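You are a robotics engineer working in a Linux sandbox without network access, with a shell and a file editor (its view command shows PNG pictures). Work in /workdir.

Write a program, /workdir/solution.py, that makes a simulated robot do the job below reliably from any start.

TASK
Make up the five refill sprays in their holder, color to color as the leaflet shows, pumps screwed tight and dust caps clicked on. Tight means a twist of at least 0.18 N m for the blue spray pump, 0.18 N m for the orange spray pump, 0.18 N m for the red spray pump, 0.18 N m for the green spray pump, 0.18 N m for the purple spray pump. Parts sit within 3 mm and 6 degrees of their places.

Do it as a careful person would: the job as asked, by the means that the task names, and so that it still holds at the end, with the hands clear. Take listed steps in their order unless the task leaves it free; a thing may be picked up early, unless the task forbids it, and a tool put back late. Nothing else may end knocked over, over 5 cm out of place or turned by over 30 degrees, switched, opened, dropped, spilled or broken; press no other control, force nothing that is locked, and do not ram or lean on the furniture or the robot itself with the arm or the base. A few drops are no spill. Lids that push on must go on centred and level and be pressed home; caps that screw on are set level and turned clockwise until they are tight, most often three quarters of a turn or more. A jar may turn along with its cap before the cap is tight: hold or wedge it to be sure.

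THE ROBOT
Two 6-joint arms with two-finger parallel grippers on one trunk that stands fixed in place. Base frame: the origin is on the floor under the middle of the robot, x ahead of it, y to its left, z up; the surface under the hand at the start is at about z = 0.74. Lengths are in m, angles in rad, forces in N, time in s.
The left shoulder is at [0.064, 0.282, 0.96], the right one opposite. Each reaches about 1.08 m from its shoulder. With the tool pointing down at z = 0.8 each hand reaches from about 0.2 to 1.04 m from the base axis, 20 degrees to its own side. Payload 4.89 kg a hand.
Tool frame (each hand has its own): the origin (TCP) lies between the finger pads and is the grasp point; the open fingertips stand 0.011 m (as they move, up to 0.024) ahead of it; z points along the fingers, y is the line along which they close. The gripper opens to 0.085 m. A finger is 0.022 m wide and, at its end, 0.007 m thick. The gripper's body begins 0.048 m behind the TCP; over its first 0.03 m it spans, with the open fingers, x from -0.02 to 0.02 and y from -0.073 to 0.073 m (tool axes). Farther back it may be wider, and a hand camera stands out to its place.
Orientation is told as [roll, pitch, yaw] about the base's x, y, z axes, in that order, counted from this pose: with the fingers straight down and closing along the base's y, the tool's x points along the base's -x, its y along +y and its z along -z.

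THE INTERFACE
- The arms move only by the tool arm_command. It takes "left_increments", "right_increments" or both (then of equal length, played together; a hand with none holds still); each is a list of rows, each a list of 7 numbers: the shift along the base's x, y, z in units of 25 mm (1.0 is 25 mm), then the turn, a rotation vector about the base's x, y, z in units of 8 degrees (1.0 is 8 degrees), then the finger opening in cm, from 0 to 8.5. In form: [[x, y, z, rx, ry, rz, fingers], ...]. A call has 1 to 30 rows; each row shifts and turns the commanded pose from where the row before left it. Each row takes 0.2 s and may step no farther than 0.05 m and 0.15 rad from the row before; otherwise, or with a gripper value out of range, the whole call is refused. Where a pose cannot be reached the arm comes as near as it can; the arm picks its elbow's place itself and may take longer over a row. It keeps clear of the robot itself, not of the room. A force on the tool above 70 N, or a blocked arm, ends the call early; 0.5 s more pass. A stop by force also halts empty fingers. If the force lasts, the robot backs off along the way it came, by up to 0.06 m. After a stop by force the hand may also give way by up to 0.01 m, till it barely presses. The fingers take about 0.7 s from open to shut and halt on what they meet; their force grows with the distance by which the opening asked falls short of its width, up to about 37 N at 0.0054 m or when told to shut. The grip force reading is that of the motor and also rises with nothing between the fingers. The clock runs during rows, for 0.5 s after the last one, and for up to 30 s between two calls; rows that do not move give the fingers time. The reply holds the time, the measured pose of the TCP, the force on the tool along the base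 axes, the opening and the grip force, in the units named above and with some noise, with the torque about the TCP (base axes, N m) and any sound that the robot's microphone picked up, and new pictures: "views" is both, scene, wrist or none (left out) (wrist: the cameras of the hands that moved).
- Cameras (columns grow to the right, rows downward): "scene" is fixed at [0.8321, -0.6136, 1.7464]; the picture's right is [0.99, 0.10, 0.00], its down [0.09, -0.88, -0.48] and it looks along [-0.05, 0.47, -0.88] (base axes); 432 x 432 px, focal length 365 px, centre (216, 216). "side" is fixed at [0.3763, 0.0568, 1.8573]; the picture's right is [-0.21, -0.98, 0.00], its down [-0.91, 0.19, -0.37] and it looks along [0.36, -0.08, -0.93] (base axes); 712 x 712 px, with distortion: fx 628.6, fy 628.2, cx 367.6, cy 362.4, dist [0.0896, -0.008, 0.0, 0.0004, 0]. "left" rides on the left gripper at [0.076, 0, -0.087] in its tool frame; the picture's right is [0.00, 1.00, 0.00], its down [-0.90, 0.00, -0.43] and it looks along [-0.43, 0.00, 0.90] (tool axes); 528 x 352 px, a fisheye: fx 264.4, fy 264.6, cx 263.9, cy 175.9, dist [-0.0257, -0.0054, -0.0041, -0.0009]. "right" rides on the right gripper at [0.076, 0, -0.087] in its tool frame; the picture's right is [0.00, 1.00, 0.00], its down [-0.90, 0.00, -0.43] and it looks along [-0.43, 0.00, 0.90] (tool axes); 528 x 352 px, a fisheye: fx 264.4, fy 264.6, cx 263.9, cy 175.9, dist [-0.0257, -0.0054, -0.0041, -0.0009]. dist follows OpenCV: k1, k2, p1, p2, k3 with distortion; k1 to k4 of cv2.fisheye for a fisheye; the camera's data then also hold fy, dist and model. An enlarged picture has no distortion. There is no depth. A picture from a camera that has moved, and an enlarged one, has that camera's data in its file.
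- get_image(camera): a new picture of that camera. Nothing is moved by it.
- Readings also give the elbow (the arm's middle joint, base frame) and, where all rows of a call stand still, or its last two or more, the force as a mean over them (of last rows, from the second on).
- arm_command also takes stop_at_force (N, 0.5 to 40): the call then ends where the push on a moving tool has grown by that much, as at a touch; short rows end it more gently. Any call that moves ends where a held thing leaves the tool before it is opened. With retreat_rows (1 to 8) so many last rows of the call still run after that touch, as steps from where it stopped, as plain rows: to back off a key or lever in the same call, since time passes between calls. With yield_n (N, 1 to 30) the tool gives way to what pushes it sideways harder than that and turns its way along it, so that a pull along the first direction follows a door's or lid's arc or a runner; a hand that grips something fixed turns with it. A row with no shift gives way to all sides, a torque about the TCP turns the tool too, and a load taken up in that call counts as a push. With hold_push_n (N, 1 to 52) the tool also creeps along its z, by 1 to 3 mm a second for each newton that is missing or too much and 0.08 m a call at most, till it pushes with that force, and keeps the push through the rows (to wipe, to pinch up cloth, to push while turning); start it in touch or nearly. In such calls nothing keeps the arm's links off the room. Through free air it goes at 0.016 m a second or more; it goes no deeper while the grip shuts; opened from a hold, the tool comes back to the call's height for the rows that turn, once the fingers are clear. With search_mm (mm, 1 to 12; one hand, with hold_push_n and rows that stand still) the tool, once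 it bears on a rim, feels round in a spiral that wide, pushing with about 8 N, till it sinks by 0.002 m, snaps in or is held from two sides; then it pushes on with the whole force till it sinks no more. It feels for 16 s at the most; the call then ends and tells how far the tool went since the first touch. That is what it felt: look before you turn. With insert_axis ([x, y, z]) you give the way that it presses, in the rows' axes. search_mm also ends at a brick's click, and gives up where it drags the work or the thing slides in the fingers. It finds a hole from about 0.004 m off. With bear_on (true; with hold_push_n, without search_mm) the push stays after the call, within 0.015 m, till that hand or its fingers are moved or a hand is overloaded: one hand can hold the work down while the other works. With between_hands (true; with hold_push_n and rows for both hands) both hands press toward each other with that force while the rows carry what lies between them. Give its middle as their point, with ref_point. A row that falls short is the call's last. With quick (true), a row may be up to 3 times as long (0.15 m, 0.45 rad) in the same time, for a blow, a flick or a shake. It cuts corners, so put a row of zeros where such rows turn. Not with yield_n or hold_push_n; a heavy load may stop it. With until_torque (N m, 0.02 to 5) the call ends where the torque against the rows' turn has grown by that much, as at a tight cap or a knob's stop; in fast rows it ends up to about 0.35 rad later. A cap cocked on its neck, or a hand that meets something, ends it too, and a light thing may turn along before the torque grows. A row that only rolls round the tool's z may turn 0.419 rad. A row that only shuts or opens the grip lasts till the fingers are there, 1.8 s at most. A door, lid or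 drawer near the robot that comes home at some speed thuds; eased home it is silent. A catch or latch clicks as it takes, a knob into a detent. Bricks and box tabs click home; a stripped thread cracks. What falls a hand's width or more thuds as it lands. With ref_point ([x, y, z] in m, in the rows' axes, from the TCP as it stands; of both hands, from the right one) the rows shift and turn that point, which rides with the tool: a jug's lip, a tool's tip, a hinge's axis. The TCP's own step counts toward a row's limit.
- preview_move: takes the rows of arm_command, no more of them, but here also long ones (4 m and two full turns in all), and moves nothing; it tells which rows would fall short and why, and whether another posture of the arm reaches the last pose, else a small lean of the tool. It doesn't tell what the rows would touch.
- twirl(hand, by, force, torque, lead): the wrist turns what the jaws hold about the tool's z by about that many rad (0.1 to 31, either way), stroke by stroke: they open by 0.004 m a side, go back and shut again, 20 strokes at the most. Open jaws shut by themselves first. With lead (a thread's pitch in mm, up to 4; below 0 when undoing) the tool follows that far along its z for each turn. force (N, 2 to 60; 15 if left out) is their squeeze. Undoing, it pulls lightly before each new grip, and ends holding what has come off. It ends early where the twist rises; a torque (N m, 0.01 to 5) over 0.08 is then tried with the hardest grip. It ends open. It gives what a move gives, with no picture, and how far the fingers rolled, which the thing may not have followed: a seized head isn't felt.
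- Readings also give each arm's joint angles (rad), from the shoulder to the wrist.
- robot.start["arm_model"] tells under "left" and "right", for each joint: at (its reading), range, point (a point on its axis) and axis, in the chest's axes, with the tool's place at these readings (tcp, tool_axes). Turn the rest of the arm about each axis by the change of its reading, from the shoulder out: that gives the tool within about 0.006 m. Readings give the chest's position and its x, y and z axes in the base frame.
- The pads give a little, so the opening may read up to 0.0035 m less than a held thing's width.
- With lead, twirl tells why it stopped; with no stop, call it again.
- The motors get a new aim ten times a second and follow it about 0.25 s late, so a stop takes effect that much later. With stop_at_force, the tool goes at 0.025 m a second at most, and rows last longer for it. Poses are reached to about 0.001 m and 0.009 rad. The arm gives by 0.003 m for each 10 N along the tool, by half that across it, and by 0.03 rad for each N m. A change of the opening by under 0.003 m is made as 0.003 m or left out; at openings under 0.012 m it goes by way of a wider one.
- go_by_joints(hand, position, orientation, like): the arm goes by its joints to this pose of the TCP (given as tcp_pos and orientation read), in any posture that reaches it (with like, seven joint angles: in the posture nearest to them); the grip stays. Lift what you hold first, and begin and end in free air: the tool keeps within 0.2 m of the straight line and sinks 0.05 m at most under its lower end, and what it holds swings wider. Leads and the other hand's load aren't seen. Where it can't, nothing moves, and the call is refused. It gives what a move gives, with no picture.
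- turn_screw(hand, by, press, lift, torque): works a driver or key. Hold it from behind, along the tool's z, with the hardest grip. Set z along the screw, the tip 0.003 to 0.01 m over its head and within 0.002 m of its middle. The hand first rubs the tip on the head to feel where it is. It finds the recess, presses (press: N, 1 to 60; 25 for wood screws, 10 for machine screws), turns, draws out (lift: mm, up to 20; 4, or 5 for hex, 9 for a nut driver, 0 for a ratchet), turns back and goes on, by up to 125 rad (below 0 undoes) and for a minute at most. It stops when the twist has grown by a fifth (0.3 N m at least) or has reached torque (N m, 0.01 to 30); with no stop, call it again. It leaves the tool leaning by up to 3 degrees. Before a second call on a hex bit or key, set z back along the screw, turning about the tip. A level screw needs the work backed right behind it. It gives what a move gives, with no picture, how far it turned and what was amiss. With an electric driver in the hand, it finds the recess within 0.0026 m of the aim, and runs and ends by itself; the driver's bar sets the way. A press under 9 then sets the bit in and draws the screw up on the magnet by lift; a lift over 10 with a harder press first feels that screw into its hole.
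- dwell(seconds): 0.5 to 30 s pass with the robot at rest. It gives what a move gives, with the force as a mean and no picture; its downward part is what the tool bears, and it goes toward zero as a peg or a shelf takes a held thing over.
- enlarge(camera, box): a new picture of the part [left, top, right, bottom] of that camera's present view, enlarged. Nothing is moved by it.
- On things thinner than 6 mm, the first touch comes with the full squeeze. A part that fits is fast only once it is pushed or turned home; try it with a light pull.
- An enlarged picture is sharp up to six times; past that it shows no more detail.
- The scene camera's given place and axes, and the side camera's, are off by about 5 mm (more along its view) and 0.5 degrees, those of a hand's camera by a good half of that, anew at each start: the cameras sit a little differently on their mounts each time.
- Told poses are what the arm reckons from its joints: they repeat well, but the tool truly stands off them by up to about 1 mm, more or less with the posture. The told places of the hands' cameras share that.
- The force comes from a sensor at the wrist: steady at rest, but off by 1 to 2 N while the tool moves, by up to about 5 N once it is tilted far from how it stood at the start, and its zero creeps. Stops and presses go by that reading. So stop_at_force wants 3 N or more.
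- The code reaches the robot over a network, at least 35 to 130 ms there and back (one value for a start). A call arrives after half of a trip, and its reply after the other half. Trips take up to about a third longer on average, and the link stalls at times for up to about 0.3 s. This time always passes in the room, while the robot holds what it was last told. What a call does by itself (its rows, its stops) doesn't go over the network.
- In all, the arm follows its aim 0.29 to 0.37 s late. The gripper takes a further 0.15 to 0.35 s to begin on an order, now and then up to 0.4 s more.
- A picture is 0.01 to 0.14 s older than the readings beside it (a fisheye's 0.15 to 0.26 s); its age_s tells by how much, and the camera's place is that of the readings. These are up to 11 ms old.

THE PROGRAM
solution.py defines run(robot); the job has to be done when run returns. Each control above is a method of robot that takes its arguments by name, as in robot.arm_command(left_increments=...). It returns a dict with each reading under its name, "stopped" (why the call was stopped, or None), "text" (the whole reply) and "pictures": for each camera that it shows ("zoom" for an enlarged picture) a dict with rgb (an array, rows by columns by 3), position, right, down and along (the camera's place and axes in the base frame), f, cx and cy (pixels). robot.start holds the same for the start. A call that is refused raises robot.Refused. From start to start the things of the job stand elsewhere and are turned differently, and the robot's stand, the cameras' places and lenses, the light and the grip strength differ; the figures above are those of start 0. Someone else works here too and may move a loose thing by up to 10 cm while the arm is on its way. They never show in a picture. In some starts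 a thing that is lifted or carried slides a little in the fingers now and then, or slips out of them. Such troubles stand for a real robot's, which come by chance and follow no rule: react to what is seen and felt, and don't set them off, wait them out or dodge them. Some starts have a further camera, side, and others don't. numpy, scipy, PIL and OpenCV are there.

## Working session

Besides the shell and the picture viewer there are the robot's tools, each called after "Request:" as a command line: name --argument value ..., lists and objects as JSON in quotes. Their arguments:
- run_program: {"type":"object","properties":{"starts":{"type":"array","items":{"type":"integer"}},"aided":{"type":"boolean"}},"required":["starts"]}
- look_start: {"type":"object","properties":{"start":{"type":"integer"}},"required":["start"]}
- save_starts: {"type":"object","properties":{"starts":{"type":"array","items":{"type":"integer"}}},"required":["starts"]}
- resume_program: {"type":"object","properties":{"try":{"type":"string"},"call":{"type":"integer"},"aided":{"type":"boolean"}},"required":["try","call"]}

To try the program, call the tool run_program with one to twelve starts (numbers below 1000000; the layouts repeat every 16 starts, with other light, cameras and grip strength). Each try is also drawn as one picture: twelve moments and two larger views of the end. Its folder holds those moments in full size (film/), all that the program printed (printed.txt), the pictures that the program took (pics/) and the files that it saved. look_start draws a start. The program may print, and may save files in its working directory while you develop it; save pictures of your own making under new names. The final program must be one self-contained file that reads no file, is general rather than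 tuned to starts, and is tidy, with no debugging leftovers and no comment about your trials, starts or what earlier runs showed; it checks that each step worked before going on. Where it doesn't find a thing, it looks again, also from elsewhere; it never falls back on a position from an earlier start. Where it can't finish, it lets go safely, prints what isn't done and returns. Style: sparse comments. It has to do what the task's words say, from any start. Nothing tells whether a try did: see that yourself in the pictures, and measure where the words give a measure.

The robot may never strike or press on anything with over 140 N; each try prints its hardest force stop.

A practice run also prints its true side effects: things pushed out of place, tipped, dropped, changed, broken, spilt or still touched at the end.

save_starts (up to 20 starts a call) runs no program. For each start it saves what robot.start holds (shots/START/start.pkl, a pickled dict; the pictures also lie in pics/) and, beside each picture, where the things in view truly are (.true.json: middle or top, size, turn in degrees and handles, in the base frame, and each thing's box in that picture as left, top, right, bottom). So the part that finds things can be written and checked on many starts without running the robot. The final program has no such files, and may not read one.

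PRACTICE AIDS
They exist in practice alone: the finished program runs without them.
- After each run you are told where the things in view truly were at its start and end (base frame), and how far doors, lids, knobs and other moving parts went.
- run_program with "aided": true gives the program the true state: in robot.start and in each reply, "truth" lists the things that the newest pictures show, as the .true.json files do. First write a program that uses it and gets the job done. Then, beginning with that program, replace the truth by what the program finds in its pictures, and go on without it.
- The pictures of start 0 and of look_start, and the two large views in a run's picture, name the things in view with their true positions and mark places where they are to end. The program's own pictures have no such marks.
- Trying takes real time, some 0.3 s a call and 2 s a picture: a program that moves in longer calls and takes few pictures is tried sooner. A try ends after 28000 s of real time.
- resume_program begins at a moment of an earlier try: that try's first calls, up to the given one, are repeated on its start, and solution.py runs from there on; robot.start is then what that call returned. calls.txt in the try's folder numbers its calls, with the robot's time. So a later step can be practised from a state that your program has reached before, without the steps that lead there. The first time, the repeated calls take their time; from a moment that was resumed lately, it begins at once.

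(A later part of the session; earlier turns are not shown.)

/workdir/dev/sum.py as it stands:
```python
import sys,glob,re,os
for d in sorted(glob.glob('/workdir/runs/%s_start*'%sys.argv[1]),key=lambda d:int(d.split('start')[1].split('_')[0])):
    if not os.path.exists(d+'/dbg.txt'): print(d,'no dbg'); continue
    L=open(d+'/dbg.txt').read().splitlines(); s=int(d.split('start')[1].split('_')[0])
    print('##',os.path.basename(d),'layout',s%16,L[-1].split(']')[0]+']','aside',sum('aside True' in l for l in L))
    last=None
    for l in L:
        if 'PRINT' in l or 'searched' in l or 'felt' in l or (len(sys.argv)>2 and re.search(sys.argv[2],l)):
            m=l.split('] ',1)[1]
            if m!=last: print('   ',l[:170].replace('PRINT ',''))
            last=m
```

Request:
run_program --starts '[0,1,3,4,5,6,7,8,9,10,12,13]'

```text
start 0: the program ran to its end; ended at 1924 s after 685 calls; force stops 0; side effects: none; picture: runs/015_start0/film.png
truly, at the start (base frame, m): bottle holder middle [0.732, -0.065, 0.76], turned 55.0 degrees; blue refill bottle middle [0.824, 0.477, 0.789], turned -152.0 degrees; blue refill pod middle [0.695, 0.252, 0.762], turned 13.0 degrees; orange refill bottle middle [0.644, 0.481, 0.789], turned 175.0 degrees; orange refill pod middle [0.854, 0.348, 0.762], turned 101.0 degrees; red refill bottle middle [0.807, -0.536, 0.789], turned 108.0 degrees; red refill pod middle [0.698, 0.435, 0.758], turned -115.0 degrees; green refill bottle middle [0.493, 0.37, 0.789], turned -19.0 degrees; green refill pod middle [0.698, -0.388, 0.762], turned 47.0 degrees; purple refill bottle middle [1.036, -0.293, 0.789], turned 174.0 degrees; purple refill pod middle [0.694, -0.32, 0.762], turned -90.0 degrees; blue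 spray pump middle [0.939, 0.327, 0.756], turned -153.0 degrees; blue dust cap middle [0.796, 0.159, 0.754], turned -92.0 degrees; orange spray pump middle [0.637, 0.18, 0.769], turned 65.0 degrees; orange dust cap middle [0.547, 0.095, 0.754], turned 28.0 degrees; red spray pump middle [0.78, 0.289, 0.759], turned -124.0 degrees
truly, at the end (base frame, m): bottle holder middle [0.732, -0.065, 0.76], turned 55.0 degrees; blue refill bottle middle [0.648, -0.172, 0.799], turned 146.0 degrees; blue refill pod middle [0.648, -0.172, 0.838], turned -9.0 degrees; orange refill bottle middle [0.687, -0.116, 0.799], turned 55.0 degrees; orange refill pod middle [0.687, -0.115, 0.838], turned 61.0 degrees; red refill bottle middle [0.726, -0.061, 0.799], turned 145.0 degrees; red refill pod middle [0.726, -0.061, 0.838], turned -156.0 degrees; green refill bottle middle [0.764, -0.004, 0.799], turned -124.0 degrees; green refill pod middle [0.764, -0.004, 0.838], turned 75.0 degrees; purple refill bottle middle [0.803, 0.051, 0.799], turned 57.0 degrees; purple refill pod middle [0.803, 0.051, 0.838], turned -63.0 degrees; blue spray pump middle [0.648, -0.172, 0.829], turned 137.0 degrees; blue dust cap middle [0.648, -0.172, 0.874], turned -120.0 degrees; orange spray pump middle [0.687, -0.116, 0.829], turned -24.0 degrees; orange dust cap middle [0.687, -0.116, 0.874], turned 11.0 degrees; red spray pump middle [0.726, -0.061, 0.829], turned 131.0 degrees
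All five sprays are made up.

start 1: the program ran to its end; ended at 1872 s after 662 calls; force stops 0; side effects: none; picture: runs/015_start1/film.png
truly, at the start (base frame, m): bottle holder middle [0.742, 0.06, 0.76], turned -90.0 degrees; blue refill bottle middle [0.841, 0.145, 0.789], turned 113.0 degrees; blue refill pod middle [0.694, 0.39, 0.762], turned -90.0 degrees; orange refill bottle middle [0.698, 0.553, 0.789], turned -126.0 degrees; orange refill pod middle [0.559, 0.549, 0.758], turned 0.0 degrees; red refill bottle middle [0.642, -0.328, 0.793], turned 180.0 degrees; red refill pod middle [0.823, 0.37, 0.762], turned -160.0 degrees; green refill bottle middle [0.978, 0.428, 0.789], turned 86.0 degrees; green refill pod middle [0.698, -0.282, 0.762], turned -28.0 degrees; purple refill bottle middle [0.959, -0.212, 0.789], turned 24.0 degrees; purple refill pod middle [0.694, -0.22, 0.762], turned -90.0 degrees; blue spray pump middle [0.559, 0.174, 0.756], turned 106.0 degrees; blue dust cap middle [0.632, 0.444, 0.758], turned 71.0 degrees; orange spray pump middle [0.644, 0.102, 0.756], turned -87.0 degrees; orange dust cap middle [0.531, 0.13, 0.754], turned -83.0 degrees; red spray pump middle [0.774, 0.368, 0.759], turned 119.0 degrees
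truly, at the end (base frame, m): bottle holder middle [0.742, 0.06, 0.76], turned -90.0 degrees; blue refill bottle middle [0.75, 0.196, 0.799], turned 91.0 degrees; blue refill pod middle [0.749, 0.195, 0.838], turned -100.0 degrees; orange refill bottle middle [0.749, 0.128, 0.799], turned -90.0 degrees; orange refill pod middle [0.75, 0.128, 0.838], turned -46.0 degrees; red refill bottle middle [0.75, 0.061, 0.799], turned -88.0 degrees; red refill pod middle [0.75, 0.06, 0.838], turned 175.0 degrees; green refill bottle middle [0.75, -0.008, 0.799], turned 2.0 degrees; green refill pod middle [0.75, -0.008, 0.838], turned -18.0 degrees; purple refill bottle middle [0.75, -0.075, 0.799], turned 90.0 degrees; purple refill pod middle [0.75, -0.075, 0.838], turned -78.0 degrees; blue spray pump middle [0.75, 0.196, 0.829], turned -176.0 degrees; blue dust cap middle [0.75, 0.196, 0.874], turned 50.0 degrees; orange spray pump middle [0.749, 0.128, 0.829], turned 166.0 degrees; orange dust cap middle [0.749, 0.128, 0.874], turned -73.0 degrees; red spray pump middle [0.75, 0.061, 0.829], turned 157.0 degrees
All five sprays are made up.

start 3: the program ran to its end; ended at 1729 s after 601 calls; force stops 0; side effects: none; picture: runs/015_start3/film.png
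truly, at the start (base frame, m): bottle holder middle [0.787, -0.045, 0.76], turned -90.0 degrees; blue refill bottle middle [0.872, 0.304, 0.793], turned -142.0 degrees; blue refill pod middle [0.744, 0.29, 0.762], turned -90.0 degrees; orange refill bottle middle [0.886, 0.146, 0.789], turned 8.0 degrees; orange refill pod middle [0.915, 0.029, 0.758], turned 140.0 degrees; red refill bottle middle [0.987, -0.345, 0.789], turned -30.0 degrees; red refill pod middle [0.596, 0.449, 0.758], turned -156.0 degrees; green refill bottle middle [1.004, 0.333, 0.789], turned -11.0 degrees; green refill pod middle [0.744, -0.42, 0.762], turned -90.0 degrees; purple refill bottle middle [0.887, -0.197, 0.789], turned 106.0 degrees; purple refill pod middle [0.744, -0.32, 0.762], turned -90.0 degrees; blue spray pump middle [0.732, 0.226, 0.76], turned 117.0 degrees; blue dust cap middle [0.872, 0.081, 0.754], turned 164.0 degrees; orange spray pump middle [0.628, 0.082, 0.756], turned 99.0 degrees; orange dust cap middle [0.606, 0.172, 0.754], turned 132.0 degrees; red spray pump middle [0.81, 0.29, 0.805], turned -90.0 degrees
truly, at the end (base frame, m): bottle holder middle [0.787, -0.045, 0.76], turned -90.0 degrees; blue refill bottle middle [0.794, 0.09, 0.799], turned -179.0 degrees; blue refill pod middle [0.794, 0.091, 0.838], turned -107.0 degrees; orange refill bottle middle [0.795, 0.023, 0.799], turned -88.0 degrees; orange refill pod middle [0.795, 0.023, 0.838], turned 138.0 degrees; red refill bottle middle [0.795, -0.045, 0.799], turned -88.0 degrees; red refill pod middle [0.795, -0.045, 0.838], turned 161.0 degrees; green refill bottle middle [0.796, -0.113, 0.799], turned -89.0 degrees; green refill pod middle [0.795, -0.113, 0.838], turned -70.0 degrees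; purple refill bottle middle [0.796, -0.181, 0.799], turned -177.0 degrees; purple refill pod middle [0.797, -0.181, 0.838], turned -70.0 degrees; blue spray pump middle [0.794, 0.09, 0.829], turned 58.0 degrees; blue dust cap middle [0.794, 0.09, 0.874], turned 166.0 degrees; orange spray pump middle [0.795, 0.023, 0.829], turned 162.0 degrees; orange dust cap middle [0.795, 0.023, 0.874], turned 129.0 degrees; red spray pump middle [0.795, -0.045, 0.829], turned -140.0 degrees
All five sprays are made up.

start 4: the program ran to its end; ended at 1817 s after 694 calls; force stops 0; side effects: none; picture: runs/015_start4/film.png
truly, at the start (base frame, m): bottle holder middle [0.742, -0.09, 0.76], turned -90.0 degrees; blue refill bottle middle [1.012, 0.225, 0.789], turned -70.0 degrees; blue refill pod middle [0.694, 0.24, 0.762], turned -90.0 degrees; orange refill bottle middle [0.828, 0.296, 0.793], turned -137.0 degrees; orange refill pod middle [0.842, -0.017, 0.758], turned 46.0 degrees; red refill bottle middle [0.711, -0.562, 0.789], turned 175.0 degrees; red refill pod middle [0.71, 0.41, 0.758], turned 180.0 degrees; green refill bottle middle [0.511, 0.051, 0.789], turned 132.0 degrees; green refill pod middle [0.711, -0.478, 0.762], turned -89.0 degrees; purple refill bottle middle [0.569, -0.231, 0.789], turned 28.0 degrees; purple refill pod middle [0.734, -0.439, 0.762], turned 4.0 degrees; blue spray pump middle [0.656, 0.373, 0.755], turned 122.0 degrees; blue dust cap middle [0.841, 0.069, 0.754], turned 129.0 degrees; orange spray pump middle [0.76, 0.138, 0.805], turned -134.0 degrees; orange dust cap middle [0.765, 0.405, 0.754], turned -152.0 degrees; red spray pump middle [0.787, 0.231, 0.76], turned -88.0 degrees
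truly, at the end (base frame, m): bottle holder middle [0.742, -0.09, 0.76], turned -90.0 degrees; blue refill bottle middle [0.75, 0.046, 0.799], turned -90.0 degrees; blue refill pod middle [0.751, 0.047, 0.838], turned -103.0 degrees; orange refill bottle middle [0.749, -0.022, 0.799], turned -90.0 degrees; orange refill pod middle [0.749, -0.022, 0.838], turned 53.0 degrees; red refill bottle middle [0.75, -0.09, 0.799], turned -88.0 degrees; red refill pod middle [0.751, -0.09, 0.838], turned 154.0 degrees; green refill bottle middle [0.75, -0.157, 0.799], turned 90.0 degrees; green refill pod middle [0.75, -0.157, 0.838], turned -57.0 degrees; purple refill bottle middle [0.751, -0.226, 0.799], turned 91.0 degrees; purple refill pod middle [0.75, -0.227, 0.838], turned 28.0 degrees; blue spray pump middle [0.75, 0.046, 0.829], turned 78.0 degrees; blue dust cap middle [0.75, 0.046, 0.874], turned 127.0 degrees; orange spray pump middle [0.749, -0.022, 0.829], turned -161.0 degrees; orange dust cap middle [0.749, -0.022, 0.874], turned -165.0 degrees; red spray pump middle [0.75, -0.09, 0.829], turned -137.0 degrees
the part has slipped out of the left hand
the orange bottle has slipped in the fingers
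the green cap is not where it was
All five sprays are made up.

start 5: the program ran to its end; ended at 1846 s after 652 calls; force stops 0; side effects: none; picture: runs/015_start5/film.png
truly, at the start (base frame, m): bottle holder middle [0.742, -0.13, 0.76], turned -27.0 degrees; blue refill bottle middle [0.864, 0.18, 0.793], turned 11.0 degrees; blue refill pod middle [0.744, 0.24, 0.762], turned -90.0 degrees; orange refill bottle middle [0.811, 0.424, 0.789], turned -99.0 degrees; orange refill pod middle [0.714, 0.036, 0.758], turned -96.0 degrees; red refill bottle middle [0.907, -0.56, 0.789], turned 44.0 degrees; red refill pod middle [0.91, 0.063, 0.758], turned 111.0 degrees; green refill bottle middle [1.013, 0.189, 0.789], turned 148.0 degrees; green refill pod middle [0.745, -0.436, 0.762], turned 127.0 degrees; purple refill bottle middle [0.624, -0.394, 0.789], turned -1.0 degrees; purple refill pod middle [0.744, -0.37, 0.762], turned -90.0 degrees; blue spray pump middle [0.715, 0.383, 0.754], turned 61.0 degrees; blue dust cap middle [1.029, 0.321, 0.754], turned -149.0 degrees; orange spray pump middle [0.717, 0.116, 0.767], turned 68.0 degrees; orange dust cap middle [0.83, 0.081, 0.754], turned -149.0 degrees; red spray pump middle [0.823, 0.273, 0.759], turned 165.0 degrees
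truly, at the end (base frame, m): bottle holder middle [0.742, -0.13, 0.76], turned -27.0 degrees; blue refill bottle middle [0.625, -0.061, 0.799], turned -26.0 degrees; blue refill pod middle [0.625, -0.06, 0.838], turned -116.0 degrees; orange refill bottle middle [0.686, -0.091, 0.799], turned -116.0 degrees; orange refill pod middle [0.685, -0.091, 0.838], turned -108.0 degrees; red refill bottle middle [0.747, -0.123, 0.799], turned 64.0 degrees; red refill pod middle [0.746, -0.122, 0.838], turned 101.0 degrees; green refill bottle middle [0.806, -0.154, 0.799], turned 153.0 degrees; green refill pod middle [0.807, -0.154, 0.838], turned 146.0 degrees; purple refill bottle middle [0.867, -0.185, 0.799], turned -26.0 degrees; purple refill pod middle [0.867, -0.185, 0.838], turned -71.0 degrees; blue spray pump middle [0.625, -0.061, 0.829], turned 112.0 degrees; blue dust cap middle [0.625, -0.061, 0.874], turned 172.0 degrees; orange spray pump middle [0.686, -0.091, 0.829], turned 49.0 degrees; orange dust cap middle [0.686, -0.091, 0.874], turned -161.0 degrees; red spray pump middle [0.747, -0.123, 0.829], turned -8.0 degrees
All five sprays are made up.

start 6: the program ran to its end; ended at 1755 s after 633 calls; force stops 0; side effects: none; picture: runs/015_start6/film.png
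truly, at the start (base frame, m): bottle holder middle [0.795, 0.042, 0.76], turned -92.0 degrees; blue refill bottle middle [0.553, 0.127, 0.789], turned -173.0 degrees; blue refill pod middle [0.744, 0.39, 0.762], turned -90.0 degrees; orange refill bottle middle [0.95, 0.591, 0.789], turned -30.0 degrees; orange refill pod middle [0.656, 0.089, 0.758], turned 77.0 degrees; red refill bottle middle [0.901, -0.223, 0.793], turned -111.0 degrees; red refill pod middle [0.909, 0.454, 0.762], turned 174.0 degrees; green refill bottle middle [0.869, 0.363, 0.793], turned 121.0 degrees; green refill pod middle [0.744, -0.32, 0.762], turned -90.0 degrees; purple refill bottle middle [0.645, -0.024, 0.789], turned -35.0 degrees; purple refill pod middle [0.744, -0.22, 0.762], turned -90.0 degrees; blue spray pump middle [0.702, 0.219, 0.756], turned -97.0 degrees; blue dust cap middle [1.02, 0.378, 0.754], turned 46.0 degrees; orange spray pump middle [0.695, 0.423, 0.759], turned -85.0 degrees; orange dust cap middle [0.536, 0.25, 0.754], turned -37.0 degrees; red spray pump middle [0.81, 0.39, 0.805], turned -90.0 degrees
truly, at the end (base frame, m): bottle holder middle [0.795, 0.042, 0.76], turned -92.0 degrees; blue refill bottle middle [0.807, 0.178, 0.799], turned 179.0 degrees; blue refill pod middle [0.807, 0.177, 0.838], turned -110.0 degrees; orange refill bottle middle [0.805, 0.11, 0.799], turned 0.0 degrees; orange refill pod middle [0.805, 0.11, 0.838], turned 93.0 degrees; red refill bottle middle [0.803, 0.042, 0.799], turned -2.0 degrees; red refill pod middle [0.802, 0.042, 0.838], turned 134.0 degrees; green refill bottle middle [0.801, -0.026, 0.799], turned 178.0 degrees; green refill pod middle [0.801, -0.026, 0.838], turned -62.0 degrees; purple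 refill bottle middle [0.799, -0.094, 0.799], turned -90.0 degrees; purple refill pod middle [0.799, -0.094, 0.838], turned -85.0 degrees; blue spray pump middle [0.807, 0.178, 0.829], turned 149.0 degrees; blue dust cap middle [0.807, 0.178, 0.874], turned 36.0 degrees; orange spray pump middle [0.805, 0.11, 0.829], turned -76.0 degrees; orange dust cap middle [0.805, 0.11, 0.874], turned -53.0 degrees; red spray pump middle [0.803, 0.042, 0.829], turned -149.0 degrees
All five sprays are made up.

start 7: the program ran to its end; ended at 1867 s after 688 calls; force stops 0; side effects: none; picture: runs/015_start7/film.png
truly, at the start (base frame, m): bottle holder middle [0.742, -0.04, 0.76], turned -90.0 degrees; blue refill bottle middle [0.969, 0.307, 0.789], turned 59.0 degrees; blue refill pod middle [0.694, 0.29, 0.762], turned -90.0 degrees; orange refill bottle middle [0.834, 0.304, 0.793], turned -113.0 degrees; orange refill pod middle [0.599, -0.027, 0.758], turned 84.0 degrees; red refill bottle middle [0.483, -0.303, 0.789], turned -85.0 degrees; red refill pod middle [0.657, 0.039, 0.758], turned -94.0 degrees; green refill bottle middle [0.847, 0.078, 0.789], turned 0.0 degrees; green refill pod middle [0.694, -0.42, 0.762], turned -90.0 degrees; purple refill bottle middle [0.824, -0.445, 0.793], turned 30.0 degrees; purple refill pod middle [0.694, -0.32, 0.762], turned -90.0 degrees; blue spray pump middle [0.576, 0.272, 0.756], turned 163.0 degrees; blue dust cap middle [0.558, 0.043, 0.754], turned -72.0 degrees; orange spray pump middle [0.503, 0.148, 0.755], turned 43.0 degrees; orange dust cap middle [0.7, 0.444, 0.754], turned 14.0 degrees; red spray pump middle [0.705, 0.246, 0.759], turned 144.0 degrees
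truly, at the end (base frame, m): bottle holder middle [0.742, -0.04, 0.76], turned -90.0 degrees; blue refill bottle middle [0.75, 0.096, 0.799], turned 91.0 degrees; blue refill pod middle [0.75, 0.096, 0.838], turned -105.0 degrees; orange refill bottle middle [0.75, 0.028, 0.799], turned -179.0 degrees; orange refill pod middle [0.75, 0.028, 0.838], turned 83.0 degrees; red refill bottle middle [0.75, -0.04, 0.799], turned 1.0 degrees; red refill pod middle [0.751, -0.039, 0.838], turned -101.0 degrees; green refill bottle middle [0.75, -0.108, 0.799], turned -88.0 degrees; green refill pod middle [0.75, -0.108, 0.838], turned -60.0 degrees; purple refill bottle middle [0.75, -0.176, 0.799], turned 92.0 degrees; purple refill pod middle [0.75, -0.176, 0.838], turned -68.0 degrees; blue spray pump middle [0.75, 0.096, 0.829], turned 34.0 degrees; blue dust cap middle [0.75, 0.096, 0.874], turned -67.0 degrees; orange spray pump middle [0.75, 0.028, 0.829], turned 121.0 degrees; orange dust cap middle [0.75, 0.028, 0.874], turned -26.0 degrees; red spray pump middle [0.75, -0.04, 0.829], turned 162.0 degrees
the right arm did not arrive: stopped in row 5 (right hand): the force on the tool changed by as much as was asked; the commanded pose now lies on the row's line, as far along as the tool got
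the right arm did not arrive: stopped in row 5 (right hand): the force on the tool changed by as much as was asked; the commanded pose now lies on the row's line, as far along as the tool got
the red cap is not where it was
All five sprays are made up.

start 8: the program ran to its end; ended at 1824 s after 668 calls; force stops 0; side effects: none; picture: runs/015_start8/film.png
truly, at the start (base frame, m): bottle holder middle [0.742, 0.11, 0.76], turned -90.0 degrees; blue refill bottle middle [0.646, 0.22, 0.789], turned -153.0 degrees; blue refill pod middle [0.694, 0.44, 0.762], turned -90.0 degrees; orange refill bottle middle [1.038, 0.492, 0.789], turned -27.0 degrees; orange refill pod middle [0.737, 0.598, 0.758], turned -59.0 degrees; red refill bottle middle [0.844, -0.057, 0.789], turned -44.0 degrees; red refill pod middle [0.824, 0.364, 0.762], turned 176.0 degrees; green refill bottle middle [0.668, 0.602, 0.789], turned -156.0 degrees; green refill pod middle [0.694, -0.27, 0.762], turned -90.0 degrees; purple refill bottle middle [0.957, -0.174, 0.789], turned -130.0 degrees; purple refill pod middle [0.694, -0.17, 0.762], turned -90.0 degrees; blue spray pump middle [0.653, 0.289, 0.754], turned -144.0 degrees; blue dust cap middle [0.538, 0.194, 0.754], turned 113.0 degrees; orange spray pump middle [0.893, 0.469, 0.756], turned 9.0 degrees; orange dust cap middle [0.576, 0.398, 0.754], turned -133.0 degrees; red spray pump middle [0.76, 0.44, 0.805], turned -90.0 degrees
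truly, at the end (base frame, m): bottle holder middle [0.742, 0.11, 0.76], turned -90.0 degrees; blue refill bottle middle [0.75, 0.246, 0.799], turned -179.0 degrees; blue refill pod middle [0.751, 0.246, 0.838], turned -104.0 degrees; orange refill bottle middle [0.751, 0.178, 0.799], turned -90.0 degrees; orange refill pod middle [0.751, 0.178, 0.838], turned -90.0 degrees; red refill bottle middle [0.75, 0.11, 0.799], turned 1.0 degrees; red refill pod middle [0.75, 0.11, 0.838], turned 153.0 degrees; green refill bottle middle [0.75, 0.042, 0.799], turned 91.0 degrees; green refill pod middle [0.75, 0.043, 0.838], turned -64.0 degrees; purple refill bottle middle [0.75, -0.026, 0.799], turned -89.0 degrees; purple refill pod middle [0.75, -0.026, 0.838], turned -80.0 degrees; blue spray pump middle [0.75, 0.246, 0.829], turned -16.0 degrees; blue dust cap middle [0.75, 0.246, 0.874], turned 128.0 degrees; orange spray pump middle [0.751, 0.178, 0.829], turned -104.0 degrees; orange dust cap middle [0.751, 0.178, 0.874], turned -157.0 degrees; red spray pump middle [0.75, 0.11, 0.829], turned -138.0 degrees
the orange cap is not where it was
All five sprays are made up.

start 9: the program ran to its end; ended at 2265 s after 801 calls; force stops 0; side effects: none; picture: runs/015_start9/film.png
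truly, at the start (base frame, m): bottle holder middle [0.795, -0.065, 0.76], turned -90.0 degrees; blue refill bottle middle [0.878, 0.259, 0.793], turned -113.0 degrees; blue refill pod middle [0.744, 0.29, 0.762], turned -90.0 degrees; orange refill bottle middle [0.725, 0.497, 0.789], turned -39.0 degrees; orange refill pod middle [0.622, 0.058, 0.758], turned 153.0 degrees; red refill bottle middle [0.977, -0.42, 0.789], turned 81.0 degrees; red refill pod middle [0.879, 0.499, 0.758], turned -5.0 degrees; green refill bottle middle [0.682, 0.294, 0.793], turned -173.0 degrees; green refill pod middle [0.758, -0.388, 0.762], turned -97.0 degrees; purple refill bottle middle [0.682, -0.138, 0.789], turned 154.0 degrees; purple refill pod middle [0.744, -0.32, 0.762], turned -90.0 degrees; blue spray pump middle [0.939, 0.38, 0.756], turned -47.0 degrees; blue dust cap middle [0.703, 0.117, 0.754], turned 139.0 degrees; orange spray pump middle [0.553, 0.079, 0.756], turned 18.0 degrees; orange dust cap middle [0.985, 0.296, 0.754], turned 103.0 degrees; red spray pump middle [0.834, 0.346, 0.76], turned 1.0 degrees
truly, at the end (base frame, m): bottle holder middle [0.794, -0.065, 0.76], turned -90.0 degrees; blue refill bottle middle [0.802, 0.071, 0.799], turned -88.0 degrees; blue refill pod middle [0.801, 0.071, 0.838], turned -102.0 degrees; orange refill bottle middle [0.802, 0.003, 0.799], turned 0.0 degrees; orange refill pod middle [0.802, 0.004, 0.838], turned 164.0 degrees; red refill bottle middle [0.803, -0.065, 0.799], turned -178.0 degrees; red refill pod middle [0.802, -0.066, 0.838], turned -44.0 degrees; green refill bottle middle [0.802, -0.133, 0.799], turned -89.0 degrees; green refill pod middle [0.802, -0.133, 0.838], turned -82.0 degrees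; purple refill bottle middle [0.803, -0.201, 0.799], turned 90.0 degrees; purple refill pod middle [0.803, -0.2, 0.838], turned -79.0 degrees; blue spray pump middle [0.802, 0.071, 0.829], turned -165.0 degrees; blue dust cap middle [0.802, 0.071, 0.874], turned 133.0 degrees; orange spray pump middle [0.802, 0.003, 0.829], turned -179.0 degrees; orange dust cap middle [0.802, 0.003, 0.874], turned 82.0 degrees; red spray pump middle [0.803, -0.065, 0.829], turned -179.0 degrees
the orange pump did not go in
the part has slipped out of the right hand
the purple cap has slipped in the fingers
All five sprays are made up.

start 10: the program ran to its end; ended at 2427 s after 928 calls; force stops 0; side effects: none; picture: runs/015_start10/film.png
truly, at the start (base frame, m): bottle holder middle [0.797, -0.02, 0.76], turned 60.0 degrees; blue refill bottle middle [0.881, 0.544, 0.789], turned 140.0 degrees; blue refill pod middle [0.827, 0.382, 0.762], turned 166.0 degrees; orange refill bottle middle [0.801, 0.195, 0.789], turned -162.0 degrees; orange refill pod middle [0.905, 0.319, 0.762], turned -70.0 degrees; red refill bottle middle [0.889, -0.503, 0.789], turned -104.0 degrees; red refill pod middle [0.767, 0.489, 0.758], turned 84.0 degrees; green refill bottle middle [1.126, 0.333, 0.789], turned 177.0 degrees; green refill pod middle [0.794, -0.37, 0.762], turned -90.0 degrees; purple refill bottle middle [1.028, -0.358, 0.789], turned 103.0 degrees; purple refill pod middle [0.794, -0.27, 0.762], turned -90.0 degrees; blue spray pump middle [0.948, 0.415, 0.76], turned -163.0 degrees; blue dust cap middle [0.958, 0.121, 0.754], turned -24.0 degrees; orange spray pump middle [0.57, 0.272, 0.755], turned 157.0 degrees; orange dust cap middle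 [1.011, 0.312, 0.754], turned 29.0 degrees; red spray pump middle [0.86, 0.34, 0.805], turned -90.0 degrees
truly, at the end (base frame, m): bottle holder middle [0.797, -0.02, 0.76], turned 59.0 degrees; blue refill bottle middle [0.721, -0.133, 0.799], turned 60.0 degrees; blue refill pod middle [0.72, -0.133, 0.838], turned 134.0 degrees; orange refill bottle middle [0.756, -0.074, 0.799], turned -120.0 degrees; orange refill pod middle [0.756, -0.074, 0.838], turned -101.0 degrees; red refill bottle middle [0.79, -0.017, 0.799], turned -30.0 degrees; red refill pod middle [0.79, -0.017, 0.838], turned 46.0 degrees; green refill bottle middle [0.825, 0.043, 0.799], turned 60.0 degrees; green refill pod middle [0.825, 0.043, 0.838], turned -59.0 degrees; purple refill bottle middle [0.859, 0.101, 0.799], turned 151.0 degrees; purple refill pod middle [0.859, 0.101, 0.838], turned -88.0 degrees; blue spray pump middle [0.721, -0.133, 0.829], turned 146.0 degrees; blue dust cap middle [0.721, -0.133, 0.874], turned -55.0 degrees; orange spray pump middle [0.756, -0.074, 0.829], turned 32.0 degrees; orange dust cap middle [0.756, -0.074, 0.874], turned 2.0 degrees; red spray pump middle [0.79, -0.017, 0.829], turned -112.0 degrees
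the part has slipped out of the right hand
the green cap has slipped in the fingers
the green cap did not go in
there is no room to fit the green cap
the green cap did not go in
the green cap did not go in
there is no room to fit the green cap
there is no room to fit the green cap
there is no room to fit the green cap
there is no room to fit the green cap
Not done: green cap

start 12: the program ran to its end; ended at 1622 s after 608 calls; force stops 0; side effects: none; picture: runs/015_start12/film.png
truly, at the start (base frame, m): bottle holder middle [0.795, 0.052, 0.76], turned 153.0 degrees; blue refill bottle middle [0.94, 0.318, 0.793], turned -90.0 degrees; blue refill pod middle [0.794, 0.39, 0.762], turned -90.0 degrees; orange refill bottle middle [0.88, 0.576, 0.789], turned -91.0 degrees; orange refill pod middle [0.754, 0.342, 0.762], turned -33.0 degrees; red refill bottle middle [0.704, -0.113, 0.789], turned 61.0 degrees; red refill pod middle [0.772, 0.232, 0.758], turned 45.0 degrees; green refill bottle middle [1.061, 0.333, 0.789], turned 136.0 degrees; green refill pod middle [0.811, -0.285, 0.762], turned -164.0 degrees; purple refill bottle middle [0.946, -0.24, 0.793], turned -176.0 degrees; purple refill pod middle [0.794, -0.22, 0.762], turned -90.0 degrees; blue spray pump middle [0.974, 0.537, 0.755], turned 91.0 degrees; blue dust cap middle [0.652, 0.473, 0.754], turned -120.0 degrees; orange spray pump middle [0.897, 0.236, 0.755], turned -112.0 degrees; orange dust cap middle [0.714, 0.237, 0.754], turned -92.0 degrees; red spray pump middle [0.88, 0.381, 0.759], turned 10.0 degrees
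truly, at the end (base frame, m): bottle holder middle [0.795, 0.052, 0.76], turned 153.0 degrees; blue refill bottle middle [0.912, -0.018, 0.799], turned -117.0 degrees; blue refill pod middle [0.912, -0.018, 0.838], turned 33.0 degrees; orange refill bottle middle [0.852, 0.013, 0.799], turned -116.0 degrees; orange refill pod middle [0.851, 0.013, 0.838], turned -50.0 degrees; red refill bottle middle [0.791, 0.044, 0.799], turned 65.0 degrees; red refill pod middle [0.791, 0.045, 0.838], turned 36.0 degrees; green refill bottle middle [0.73, 0.075, 0.799], turned 155.0 degrees; green refill pod middle [0.731, 0.076, 0.838], turned -131.0 degrees; purple refill bottle middle [0.67, 0.106, 0.799], turned 152.0 degrees; purple refill pod middle [0.67, 0.106, 0.838], turned -62.0 degrees; blue spray pump middle [0.912, -0.018, 0.838], turned -146.0 degrees; blue dust cap middle [0.652, 0.473, 0.754], turned -120.0 degrees; orange spray pump middle [0.852, 0.013, 0.829], turned 141.0 degrees; orange dust cap middle [0.852, 0.013, 0.874], turned -103.0 degrees; red spray pump middle [0.791, 0.044, 0.829], turned -146.0 degrees
there is no room over the blue pump
there is no room over the blue pump
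there is no room over the blue pump
there is no room over the blue pump
there is no room over the blue pump
there is no room over the blue pump
there is no room over the blue pump
there is no room over the blue pump
there is no room over the blue pump
Not done: blue pump, blue cap

start 13: the program ran to its end; ended at 2042 s after 727 calls; force stops 0; side effects: none; picture: runs/015_start13/film.png
truly, at the start (base frame, m): bottle holder middle [0.74, 0.05, 0.76], turned -91.0 degrees; blue refill bottle middle [0.856, 0.159, 0.789], turned 84.0 degrees; blue refill pod middle [0.695, 0.4, 0.762], turned -102.0 degrees; orange refill bottle middle [0.746, 0.571, 0.789], turned 37.0 degrees; orange refill pod middle [0.499, 0.178, 0.758], turned 131.0 degrees; red refill bottle middle [0.92, -0.226, 0.789], turned 6.0 degrees; red refill pod middle [0.821, 0.408, 0.762], turned -30.0 degrees; green refill bottle middle [0.966, 0.312, 0.789], turned 117.0 degrees; green refill pod middle [0.694, -0.32, 0.762], turned -90.0 degrees; purple refill bottle middle [0.846, -0.085, 0.789], turned 15.0 degrees; purple refill pod middle [0.721, -0.271, 0.762], turned 104.0 degrees; blue spray pump middle [0.855, 0.223, 0.765], turned -6.0 degrees; blue dust cap middle [0.649, 0.148, 0.754], turned 112.0 degrees; orange spray pump middle [0.581, 0.228, 0.756], turned 96.0 degrees; orange dust cap middle [0.448, 0.423, 0.754], turned -3.0 degrees; red spray pump middle [0.777, 0.367, 0.76], turned -128.0 degrees
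truly, at the end (base frame, m): bottle holder middle [0.74, 0.05, 0.76], turned -91.0 degrees; blue refill bottle middle [0.75, 0.186, 0.799], turned 91.0 degrees; blue refill pod middle [0.749, 0.186, 0.838], turned -112.0 degrees; orange refill bottle middle [0.748, 0.119, 0.799], turned 90.0 degrees; orange refill pod middle [0.748, 0.118, 0.838], turned 130.0 degrees; red refill bottle middle [0.747, 0.05, 0.799], turned 90.0 degrees; red refill pod middle [0.748, 0.051, 0.838], turned -62.0 degrees; green refill bottle middle [0.747, -0.018, 0.799], turned 90.0 degrees; green refill pod middle [0.746, -0.018, 0.838], turned -57.0 degrees; purple refill bottle middle [0.745, -0.086, 0.799], turned 91.0 degrees; purple refill pod middle [0.745, -0.086, 0.838], turned 115.0 degrees; blue spray pump middle [0.75, 0.186, 0.829], turned 78.0 degrees; blue dust cap middle [0.75, 0.186, 0.874], turned 123.0 degrees; orange spray pump middle [0.748, 0.119, 0.829], turned -112.0 degrees; orange dust cap middle [0.748, 0.119, 0.874], turned -30.0 degrees; red spray pump middle [0.747, 0.05, 0.829], turned -176.0 degrees
the orange pump did not go in
the fingers did not close on the red pump as they should
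All five sprays are made up.
```

```bash
cd /workdir; python dev/sum.py 015
```

```text
## 015_start0 layout 0 [685 1924s] aside 4
    [536 1510s] searched purple pump short by [-1.6  4.6  0.6]
    [627 1810s] searched red cap short by [3.7 1.2 0.6]
    [685 1924s] All five sprays are made up.
## 015_start1 layout 1 [662 1872s] aside 3
    [662 1872s] All five sprays are made up.
## 015_start3 layout 3 [601 1729s] aside 0
    [340 799s] searched orange pump short by [-2.2 -0.1  0.2]
    [457 1332s] searched purple pump short by [1.1 5.3 0.5]
    [601 1729s] All five sprays are made up.
## 015_start4 layout 4 [694 1817s] aside 2
    [76 158s] the part has slipped out of the left hand
    [78 159s] the orange bottle has slipped in the fingers
    [635 1698s] the green cap is not where it was
    [694 1817s] All five sprays are made up.
## 015_start5 layout 5 [652 1846s] aside 3
    [374 871s] searched orange pump short by [ 1.7  1.4 -0.4]
    [432 1120s] searched red pump short by [ 3.6 -0.5 -0.5]
    [652 1846s] All five sprays are made up.
## 015_start6 layout 6 [633 1755s] aside 2
    [491 1377s] searched purple pump short by [-3.6 -1.1  0.7]
    [633 1755s] All five sprays are made up.
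## 015_start7 layout 7 [688 1867s] aside 4
    [406 1003s] searched red pump short by [-2.6  2.   0.2]
    [472 1321s] the right arm did not arrive: stopped in row 5 (right hand): the force on the tool changed by as much as was asked; the commanded pose now lies on the r
    [530 1460s] searched purple pump short by [ 0.4 -2.2 -0.2]
    [606 1711s] the red cap is not where it was
    [688 1867s] All five sprays are made up.
## 015_start8 layout 8 [668 1824s] aside 3
    [453 1189s] searched green pump short by [ 3.2 -2.7  0.1]
    [560 1599s] the orange cap is not where it was
    [590 1668s] searched orange cap short by [-0.109 -1.236  0.066]
    [668 1824s] All five sprays are made up.
## 015_start9 layout 9 [801 2265s] aside 4
    [145 316s] searched red bottle short by [-2.5  0.2  0.8]
    [361 774s] searched blue pump short by [ 0.14  -1.183 -0.224]
    [404 973s] searched orange pump short by [-1.2 -0.8  9.9]
    [405 976s] the orange pump did not go in
    [754 2160s] the part has slipped out of the right hand
    [756 2161s] the purple cap has slipped in the fingers
    [801 2265s] All five sprays are made up.
## 015_start10 layout 10 [928 2427s] aside 5
    [485 1281s] searched green pump short by [-4.6  0.5  0.4]
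    [652 1849s] the part has slipped out of the right hand
    [654 1850s] the green cap has slipped in the fingers
    [707 1962s] searched green cap short by [ 0.9  1.  21.3]
    [708 1964s] the green cap did not go in
    [729 2008s] there is no room to fit the green cap
    [786 2132s] searched green cap short by [-0.   0.1 21.9]
    [787 2134s] the green cap did not go in
    [819 2207s] searched green cap short by [-0.3 -0.5 23. ]
    [820 2209s] the green cap did not go in
    [848 2270s] there is no room to fit the green cap
    [928 2427s] Not done: green cap
## 015_start12 layout 12 [608 1622s] aside 2
    [302 599s] there is no room over the blue pump
    [608 1622s] Not done: blue pump, blue cap
## 015_start13 layout 13 [727 2042s] aside 5
    [355 804s] searched orange pump short by [-0.5  1.1 67.3]
    [356 806s] the orange pump did not go in
    [418 1036s] the fingers did not close on the red pump as they should
    [526 1428s] searched green pump short by [-2.8 -3.7 -0. ]
    [585 1672s] searched purple pump short by [-1.332 -0.988 -0.359]
    [727 2042s] All five sprays are made up.
```

```bash
cd /workdir && sed -n '/===== green cap 0/,$p' runs/015_start10/dbg.txt | cut -c1-170 | head -90
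```

```text
[640 1821s] ===== green cap 0
[644 1830s]    part green cap [ 0.675 -0.43   0.755] axis [-0.  0.  1.] 0.821
[644 1830s] grip green cap right aside False slant 14.803 width 0.027 1
[647 1838s] follow green cap [ 0.123  0.284 -0.106] 0.886 0.996
[649 1842s] follow green cap [-0.027 -0.13   0.057] 0.884 1.992
[652 1849s]   reply r [0.7355, -0.2264, 0.9402] F [0.1, 0.0, 0.0] w 0.000 {'stopped': 'stopped in row 13 (right hand): the held thing left the tool', 'heard': 'thud'}
[652 1849s] PRINT the part has slipped out of the right hand
[654 1850s] PRINT the green cap has slipped in the fingers
[657 1856s] ===== green cap 1
[663 1864s]    part green cap [ 0.72  -0.246  0.758] axis [ 0.07  1.   -0.01] 0.787
[669 1875s]    part green cap [ 0.72  -0.245  0.757] axis [0.11 0.99 0.03] 0.810
[669 1875s] grip green cap right aside True slant 88.393 width 0.027 1
[672 1883s] follow green cap [ 0.351 -0.073  0.035] 0.821 0.996
[674 1887s] follow green cap [0.086 0.091 0.022] 0.812 1.992
[677 1891s] inhand green cap loose [ 0.37 -0.22 -0.96] -2.1deg final [-0.17 -0.13 -0.26] 0.0deg slid 0.70 0.462
[679 1897s] inhand green cap loose [ 0.6   0.1  -0.81] -2.3deg final [ 0.05  0.15 -0.2 ] 0.1deg slid 0.45 0.590
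[683 1906s] ===== green cap 1
[689 1917s]    part green cap [ 0.557 -0.024  0.754] axis [-1.   -0.01  0.02] 0.832
[689 1917s] grip green cap right aside False slant 29.055 width 0.027 1
[692 1921s] follow green cap [0.187 0.089 0.081] 0.863 0.996
[694 1925s] follow green cap [-0.103  0.022  0.003] 0.810 1.992
[698 1935s] inhand green cap loose [ 0.11 -0.04  2.39] 4.6deg final [ 0.11 -0.04  2.39] 4.6deg slid 1.76 0.884
[699 1935s] holder [ 0.596 -0.331 -0.304] [-0.  0. -0.] 0.775 True
[699 1935s] bottle [ 0.541 -0.266  0.003] 0.731
[701 1937s] inhand green cap loose [-0.77 -0.02  0.52] 0.1deg final [-0.32 -0.   -0.06] 0.1deg slid 0.38 0.885
[701 1937s] bottle [0. 0. 0.] 0.000
[705 1944s] down green cap short by [ 0.4  0.1 21.3]
[706 1961s]   reply r [0.8309, 0.0296, 0.9187] F [-1.1, 0.1, 5.1] w 0.026 {'the right tool went since the first touch': '[0.0003, 0.001, 0.0]'}
[707 1962s] searched green cap short by [ 0.9  1.  21.3]
[708 1964s] PRINT the green cap did not go in
[710 1966s] inhand green cap loose [0.23 0.09 0.68] -0.1deg final [0.39 0.09 0.35] -0.0deg slid 0.69 0.867
[712 1972s] inhand green cap loose [-0.81  0.06  0.54] -0.1deg final [-0.3   0.05 -0.09] 0.0deg slid 0.44 0.902
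[716 1981s] ===== green cap 2
[722 1994s]    part green cap [ 0.554 -0.025  0.756] axis [ 0.02 -0.01  1.  ] 0.788
[722 1994s] grip green cap right aside False slant 0.704 width 0.027 1
[725 2000s] follow green cap [ 0.168 -0.2   -0.028] 0.766 0.994
[727 2004s] follow green cap [ 0.089 -0.06  -0.012] 0.778 1.987
[729 2008s] PRINT there is no room to fit the green cap
[731 2010s] inhand green cap loose [-0.8  -0.21  1.32] 2.9deg final [ 0.17 -0.21  0.26] -0.0deg slid 0.64 0.743
[733 2012s] inhand green cap loose [-0.98 -0.11  0.52] 1.1deg final [-0.34 -0.1  -0.14] -0.1deg slid 0.70 0.740
[737 2020s] ===== purple cap 0
[742 2036s]    part purple cap [0.575 0.119 0.754] axis [ 0.01 -0.    1.  ] 0.903
[742 2036s] grip purple cap left aside False slant 0.760 width 0.027 1
[745 2042s] follow purple cap [ 0.102 -0.341  0.039] 0.886 0.995
[747 2046s] follow purple cap [ 0.04  -0.063 -0.029] 0.890 1.990
[751 2055s] inhand purple cap loose [-0.18 -0.27 -0.34] 0.5deg final [-0.27 -0.25 -0.24] 0.2deg slid 0.58 0.949
[752 2055s] holder [-0.017  0.359 -0.019] [ 0.     0.    -0.003] 0.939 True
[752 2055s] bottle [-0.378  0.022 -0.005] 0.617
[754 2057s] inhand purple cap loose [ 0.08 -0.07  0.45] 0.3deg final [ 0.2  -0.08  0.23] 0.1deg slid 0.35 0.970
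[754 2057s] bottle [0.036 0.053 0.001] 0.723
[758 2065s] down purple cap short by [-0.359 -0.682  1.079]
[759 2068s]   reply l [0.8585, 0.102, 0.8961] F [2.5, -0.4, 0.7] w 0.026 {'stopped': 'stopped in row 13 (left hand): touch', 'heard': 'snap'}
[762 2072s] check purple cap [-0.417 -0.716  0.221] 0.291 0.944 0.934
[762 2072s] ===== green cap 3
[768 2085s]    part green cap [ 0.557 -0.025  0.755] axis [ 0.01 -0.01  1.  ] 0.755
[768 2085s] grip green cap left aside False slant 0.942 width 0.027 1
[771 2092s] follow green cap [ 0.103 -0.345  0.076] 0.810 0.994
[773 2096s] follow green cap [-0.028 -0.057  0.036] 0.839 1.988
[777 2105s] inhand green cap loose [-1.15 -0.08  0.81] 2.9deg final [-1.15 -0.08  0.81] 2.9deg slid 1.05 0.877
[778 2105s] holder [ 0.155  0.185 -0.071] [-0.     0.     0.001] 0.795 True
[778 2105s] bottle [-0.544  0.626 -0.005] 0.781
[780 2107s] inhand green cap loose [ 0.1  -0.18 -0.19] 0.1deg final [-0.01 -0.18 -0.05] 0.0deg slid 0.19 0.868
[780 2107s] bottle [-0.117 -0.346 -0.   ] 0.981
[784 2114s] down green cap short by [-0.   0.1 22. ]
[785 2131s]   reply l [0.8218, 0.0439, 0.9179] F [2.0, -1.8, 6.8] w 0.026 {'the left tool went since the first touch': '[0.0001, 0.0, -0.0001]'}
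[786 2132s] searched green cap short by [-0.   0.1 21.9]
[787 2134s] PRINT the green cap did not go in
[789 2135s] inhand green cap loose [-0.01 -0.07 -0.07] 0.2deg final [-0.02 -0.06 -0.05] 0.0deg slid 0.12 0.865
[791 2141s] inhand green cap loose [-0.27 -0.05  0.11] 0.0deg final [-0.14 -0.05 -0.04] -0.0deg slid 0.17 0.873
[795 2150s] ===== green cap 4
[801 2160s]    part green cap [0.556 0.001 0.755] axis [ 0.02 -0.02  1.  ] 0.756
[801 2160s] grip green cap left aside False slant 1.228 width 0.027 1
[804 2167s] follow green cap [-0.082 -0.354  0.056] 0.824 0.994
[806 2171s] follow green cap [ 0.094 -0.016  0.195] 0.841 1.988
[810 2180s] inhand green cap loose [-0.64 -0.08  0.61] 3.0deg final [ 0.03 -0.08 -0.09] 0.1deg slid 0.78 0.710
[811 2180s] holder [-0.046 -0.008  0.1  ] [-0. -0. -0.] 0.801 True
[811 2180s] bottle [0.405 0.057 0.001] 0.833
[813 2182s] inhand green cap loose [-0.81 -0.21  0.76] 3.0deg final [-0.05 -0.19 -0.09] 0.0deg slid 0.84 0.663
[813 2182s] bottle [-0.064 -0.429 -0.002] 0.968
[817 2188s] down green cap short by [ 0.6 -0.4 23.1]
[818 2206s]   reply l [0.8251, 0.0422, 0.9183] F [1.8, -0.4, 5.2] w 0.026 {'the left tool went since the first touch': '[-0.0003, -0.0002, 0.0]'}
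[819 2207s] searched green cap short by [-0.3 -0.5 23. ]
[820 2209s] PRINT the green cap did not go in
[822 2210s] inhand green cap loose [-0.19  0.05  0.16] 2.5deg final [ 0.16  0.07 -0.05] 0.1deg slid 0.59 0.729
[824 2216s] inhand green cap loose [-1.05 -0.08  1.17] 2.7deg final [-0.07 -0.1   0.05] -0.0deg slid 0.66 0.726
[828 2225s] ===== green cap 5
[834 2235s]    part green cap [0.557 0.    0.755] axis [ 0.02 -0.01  1.  ] 0.748
[841 2256s]    part green cap [ 0.556 -0.     0.755] axis [ 0.03 -0.02  1.  ] 0.766
[841 2256s] grip green cap right aside False slant 0.912 width 0.027 1
[844 2262s] follow green cap [0.047 0.121 0.007] 0.782 0.995
```

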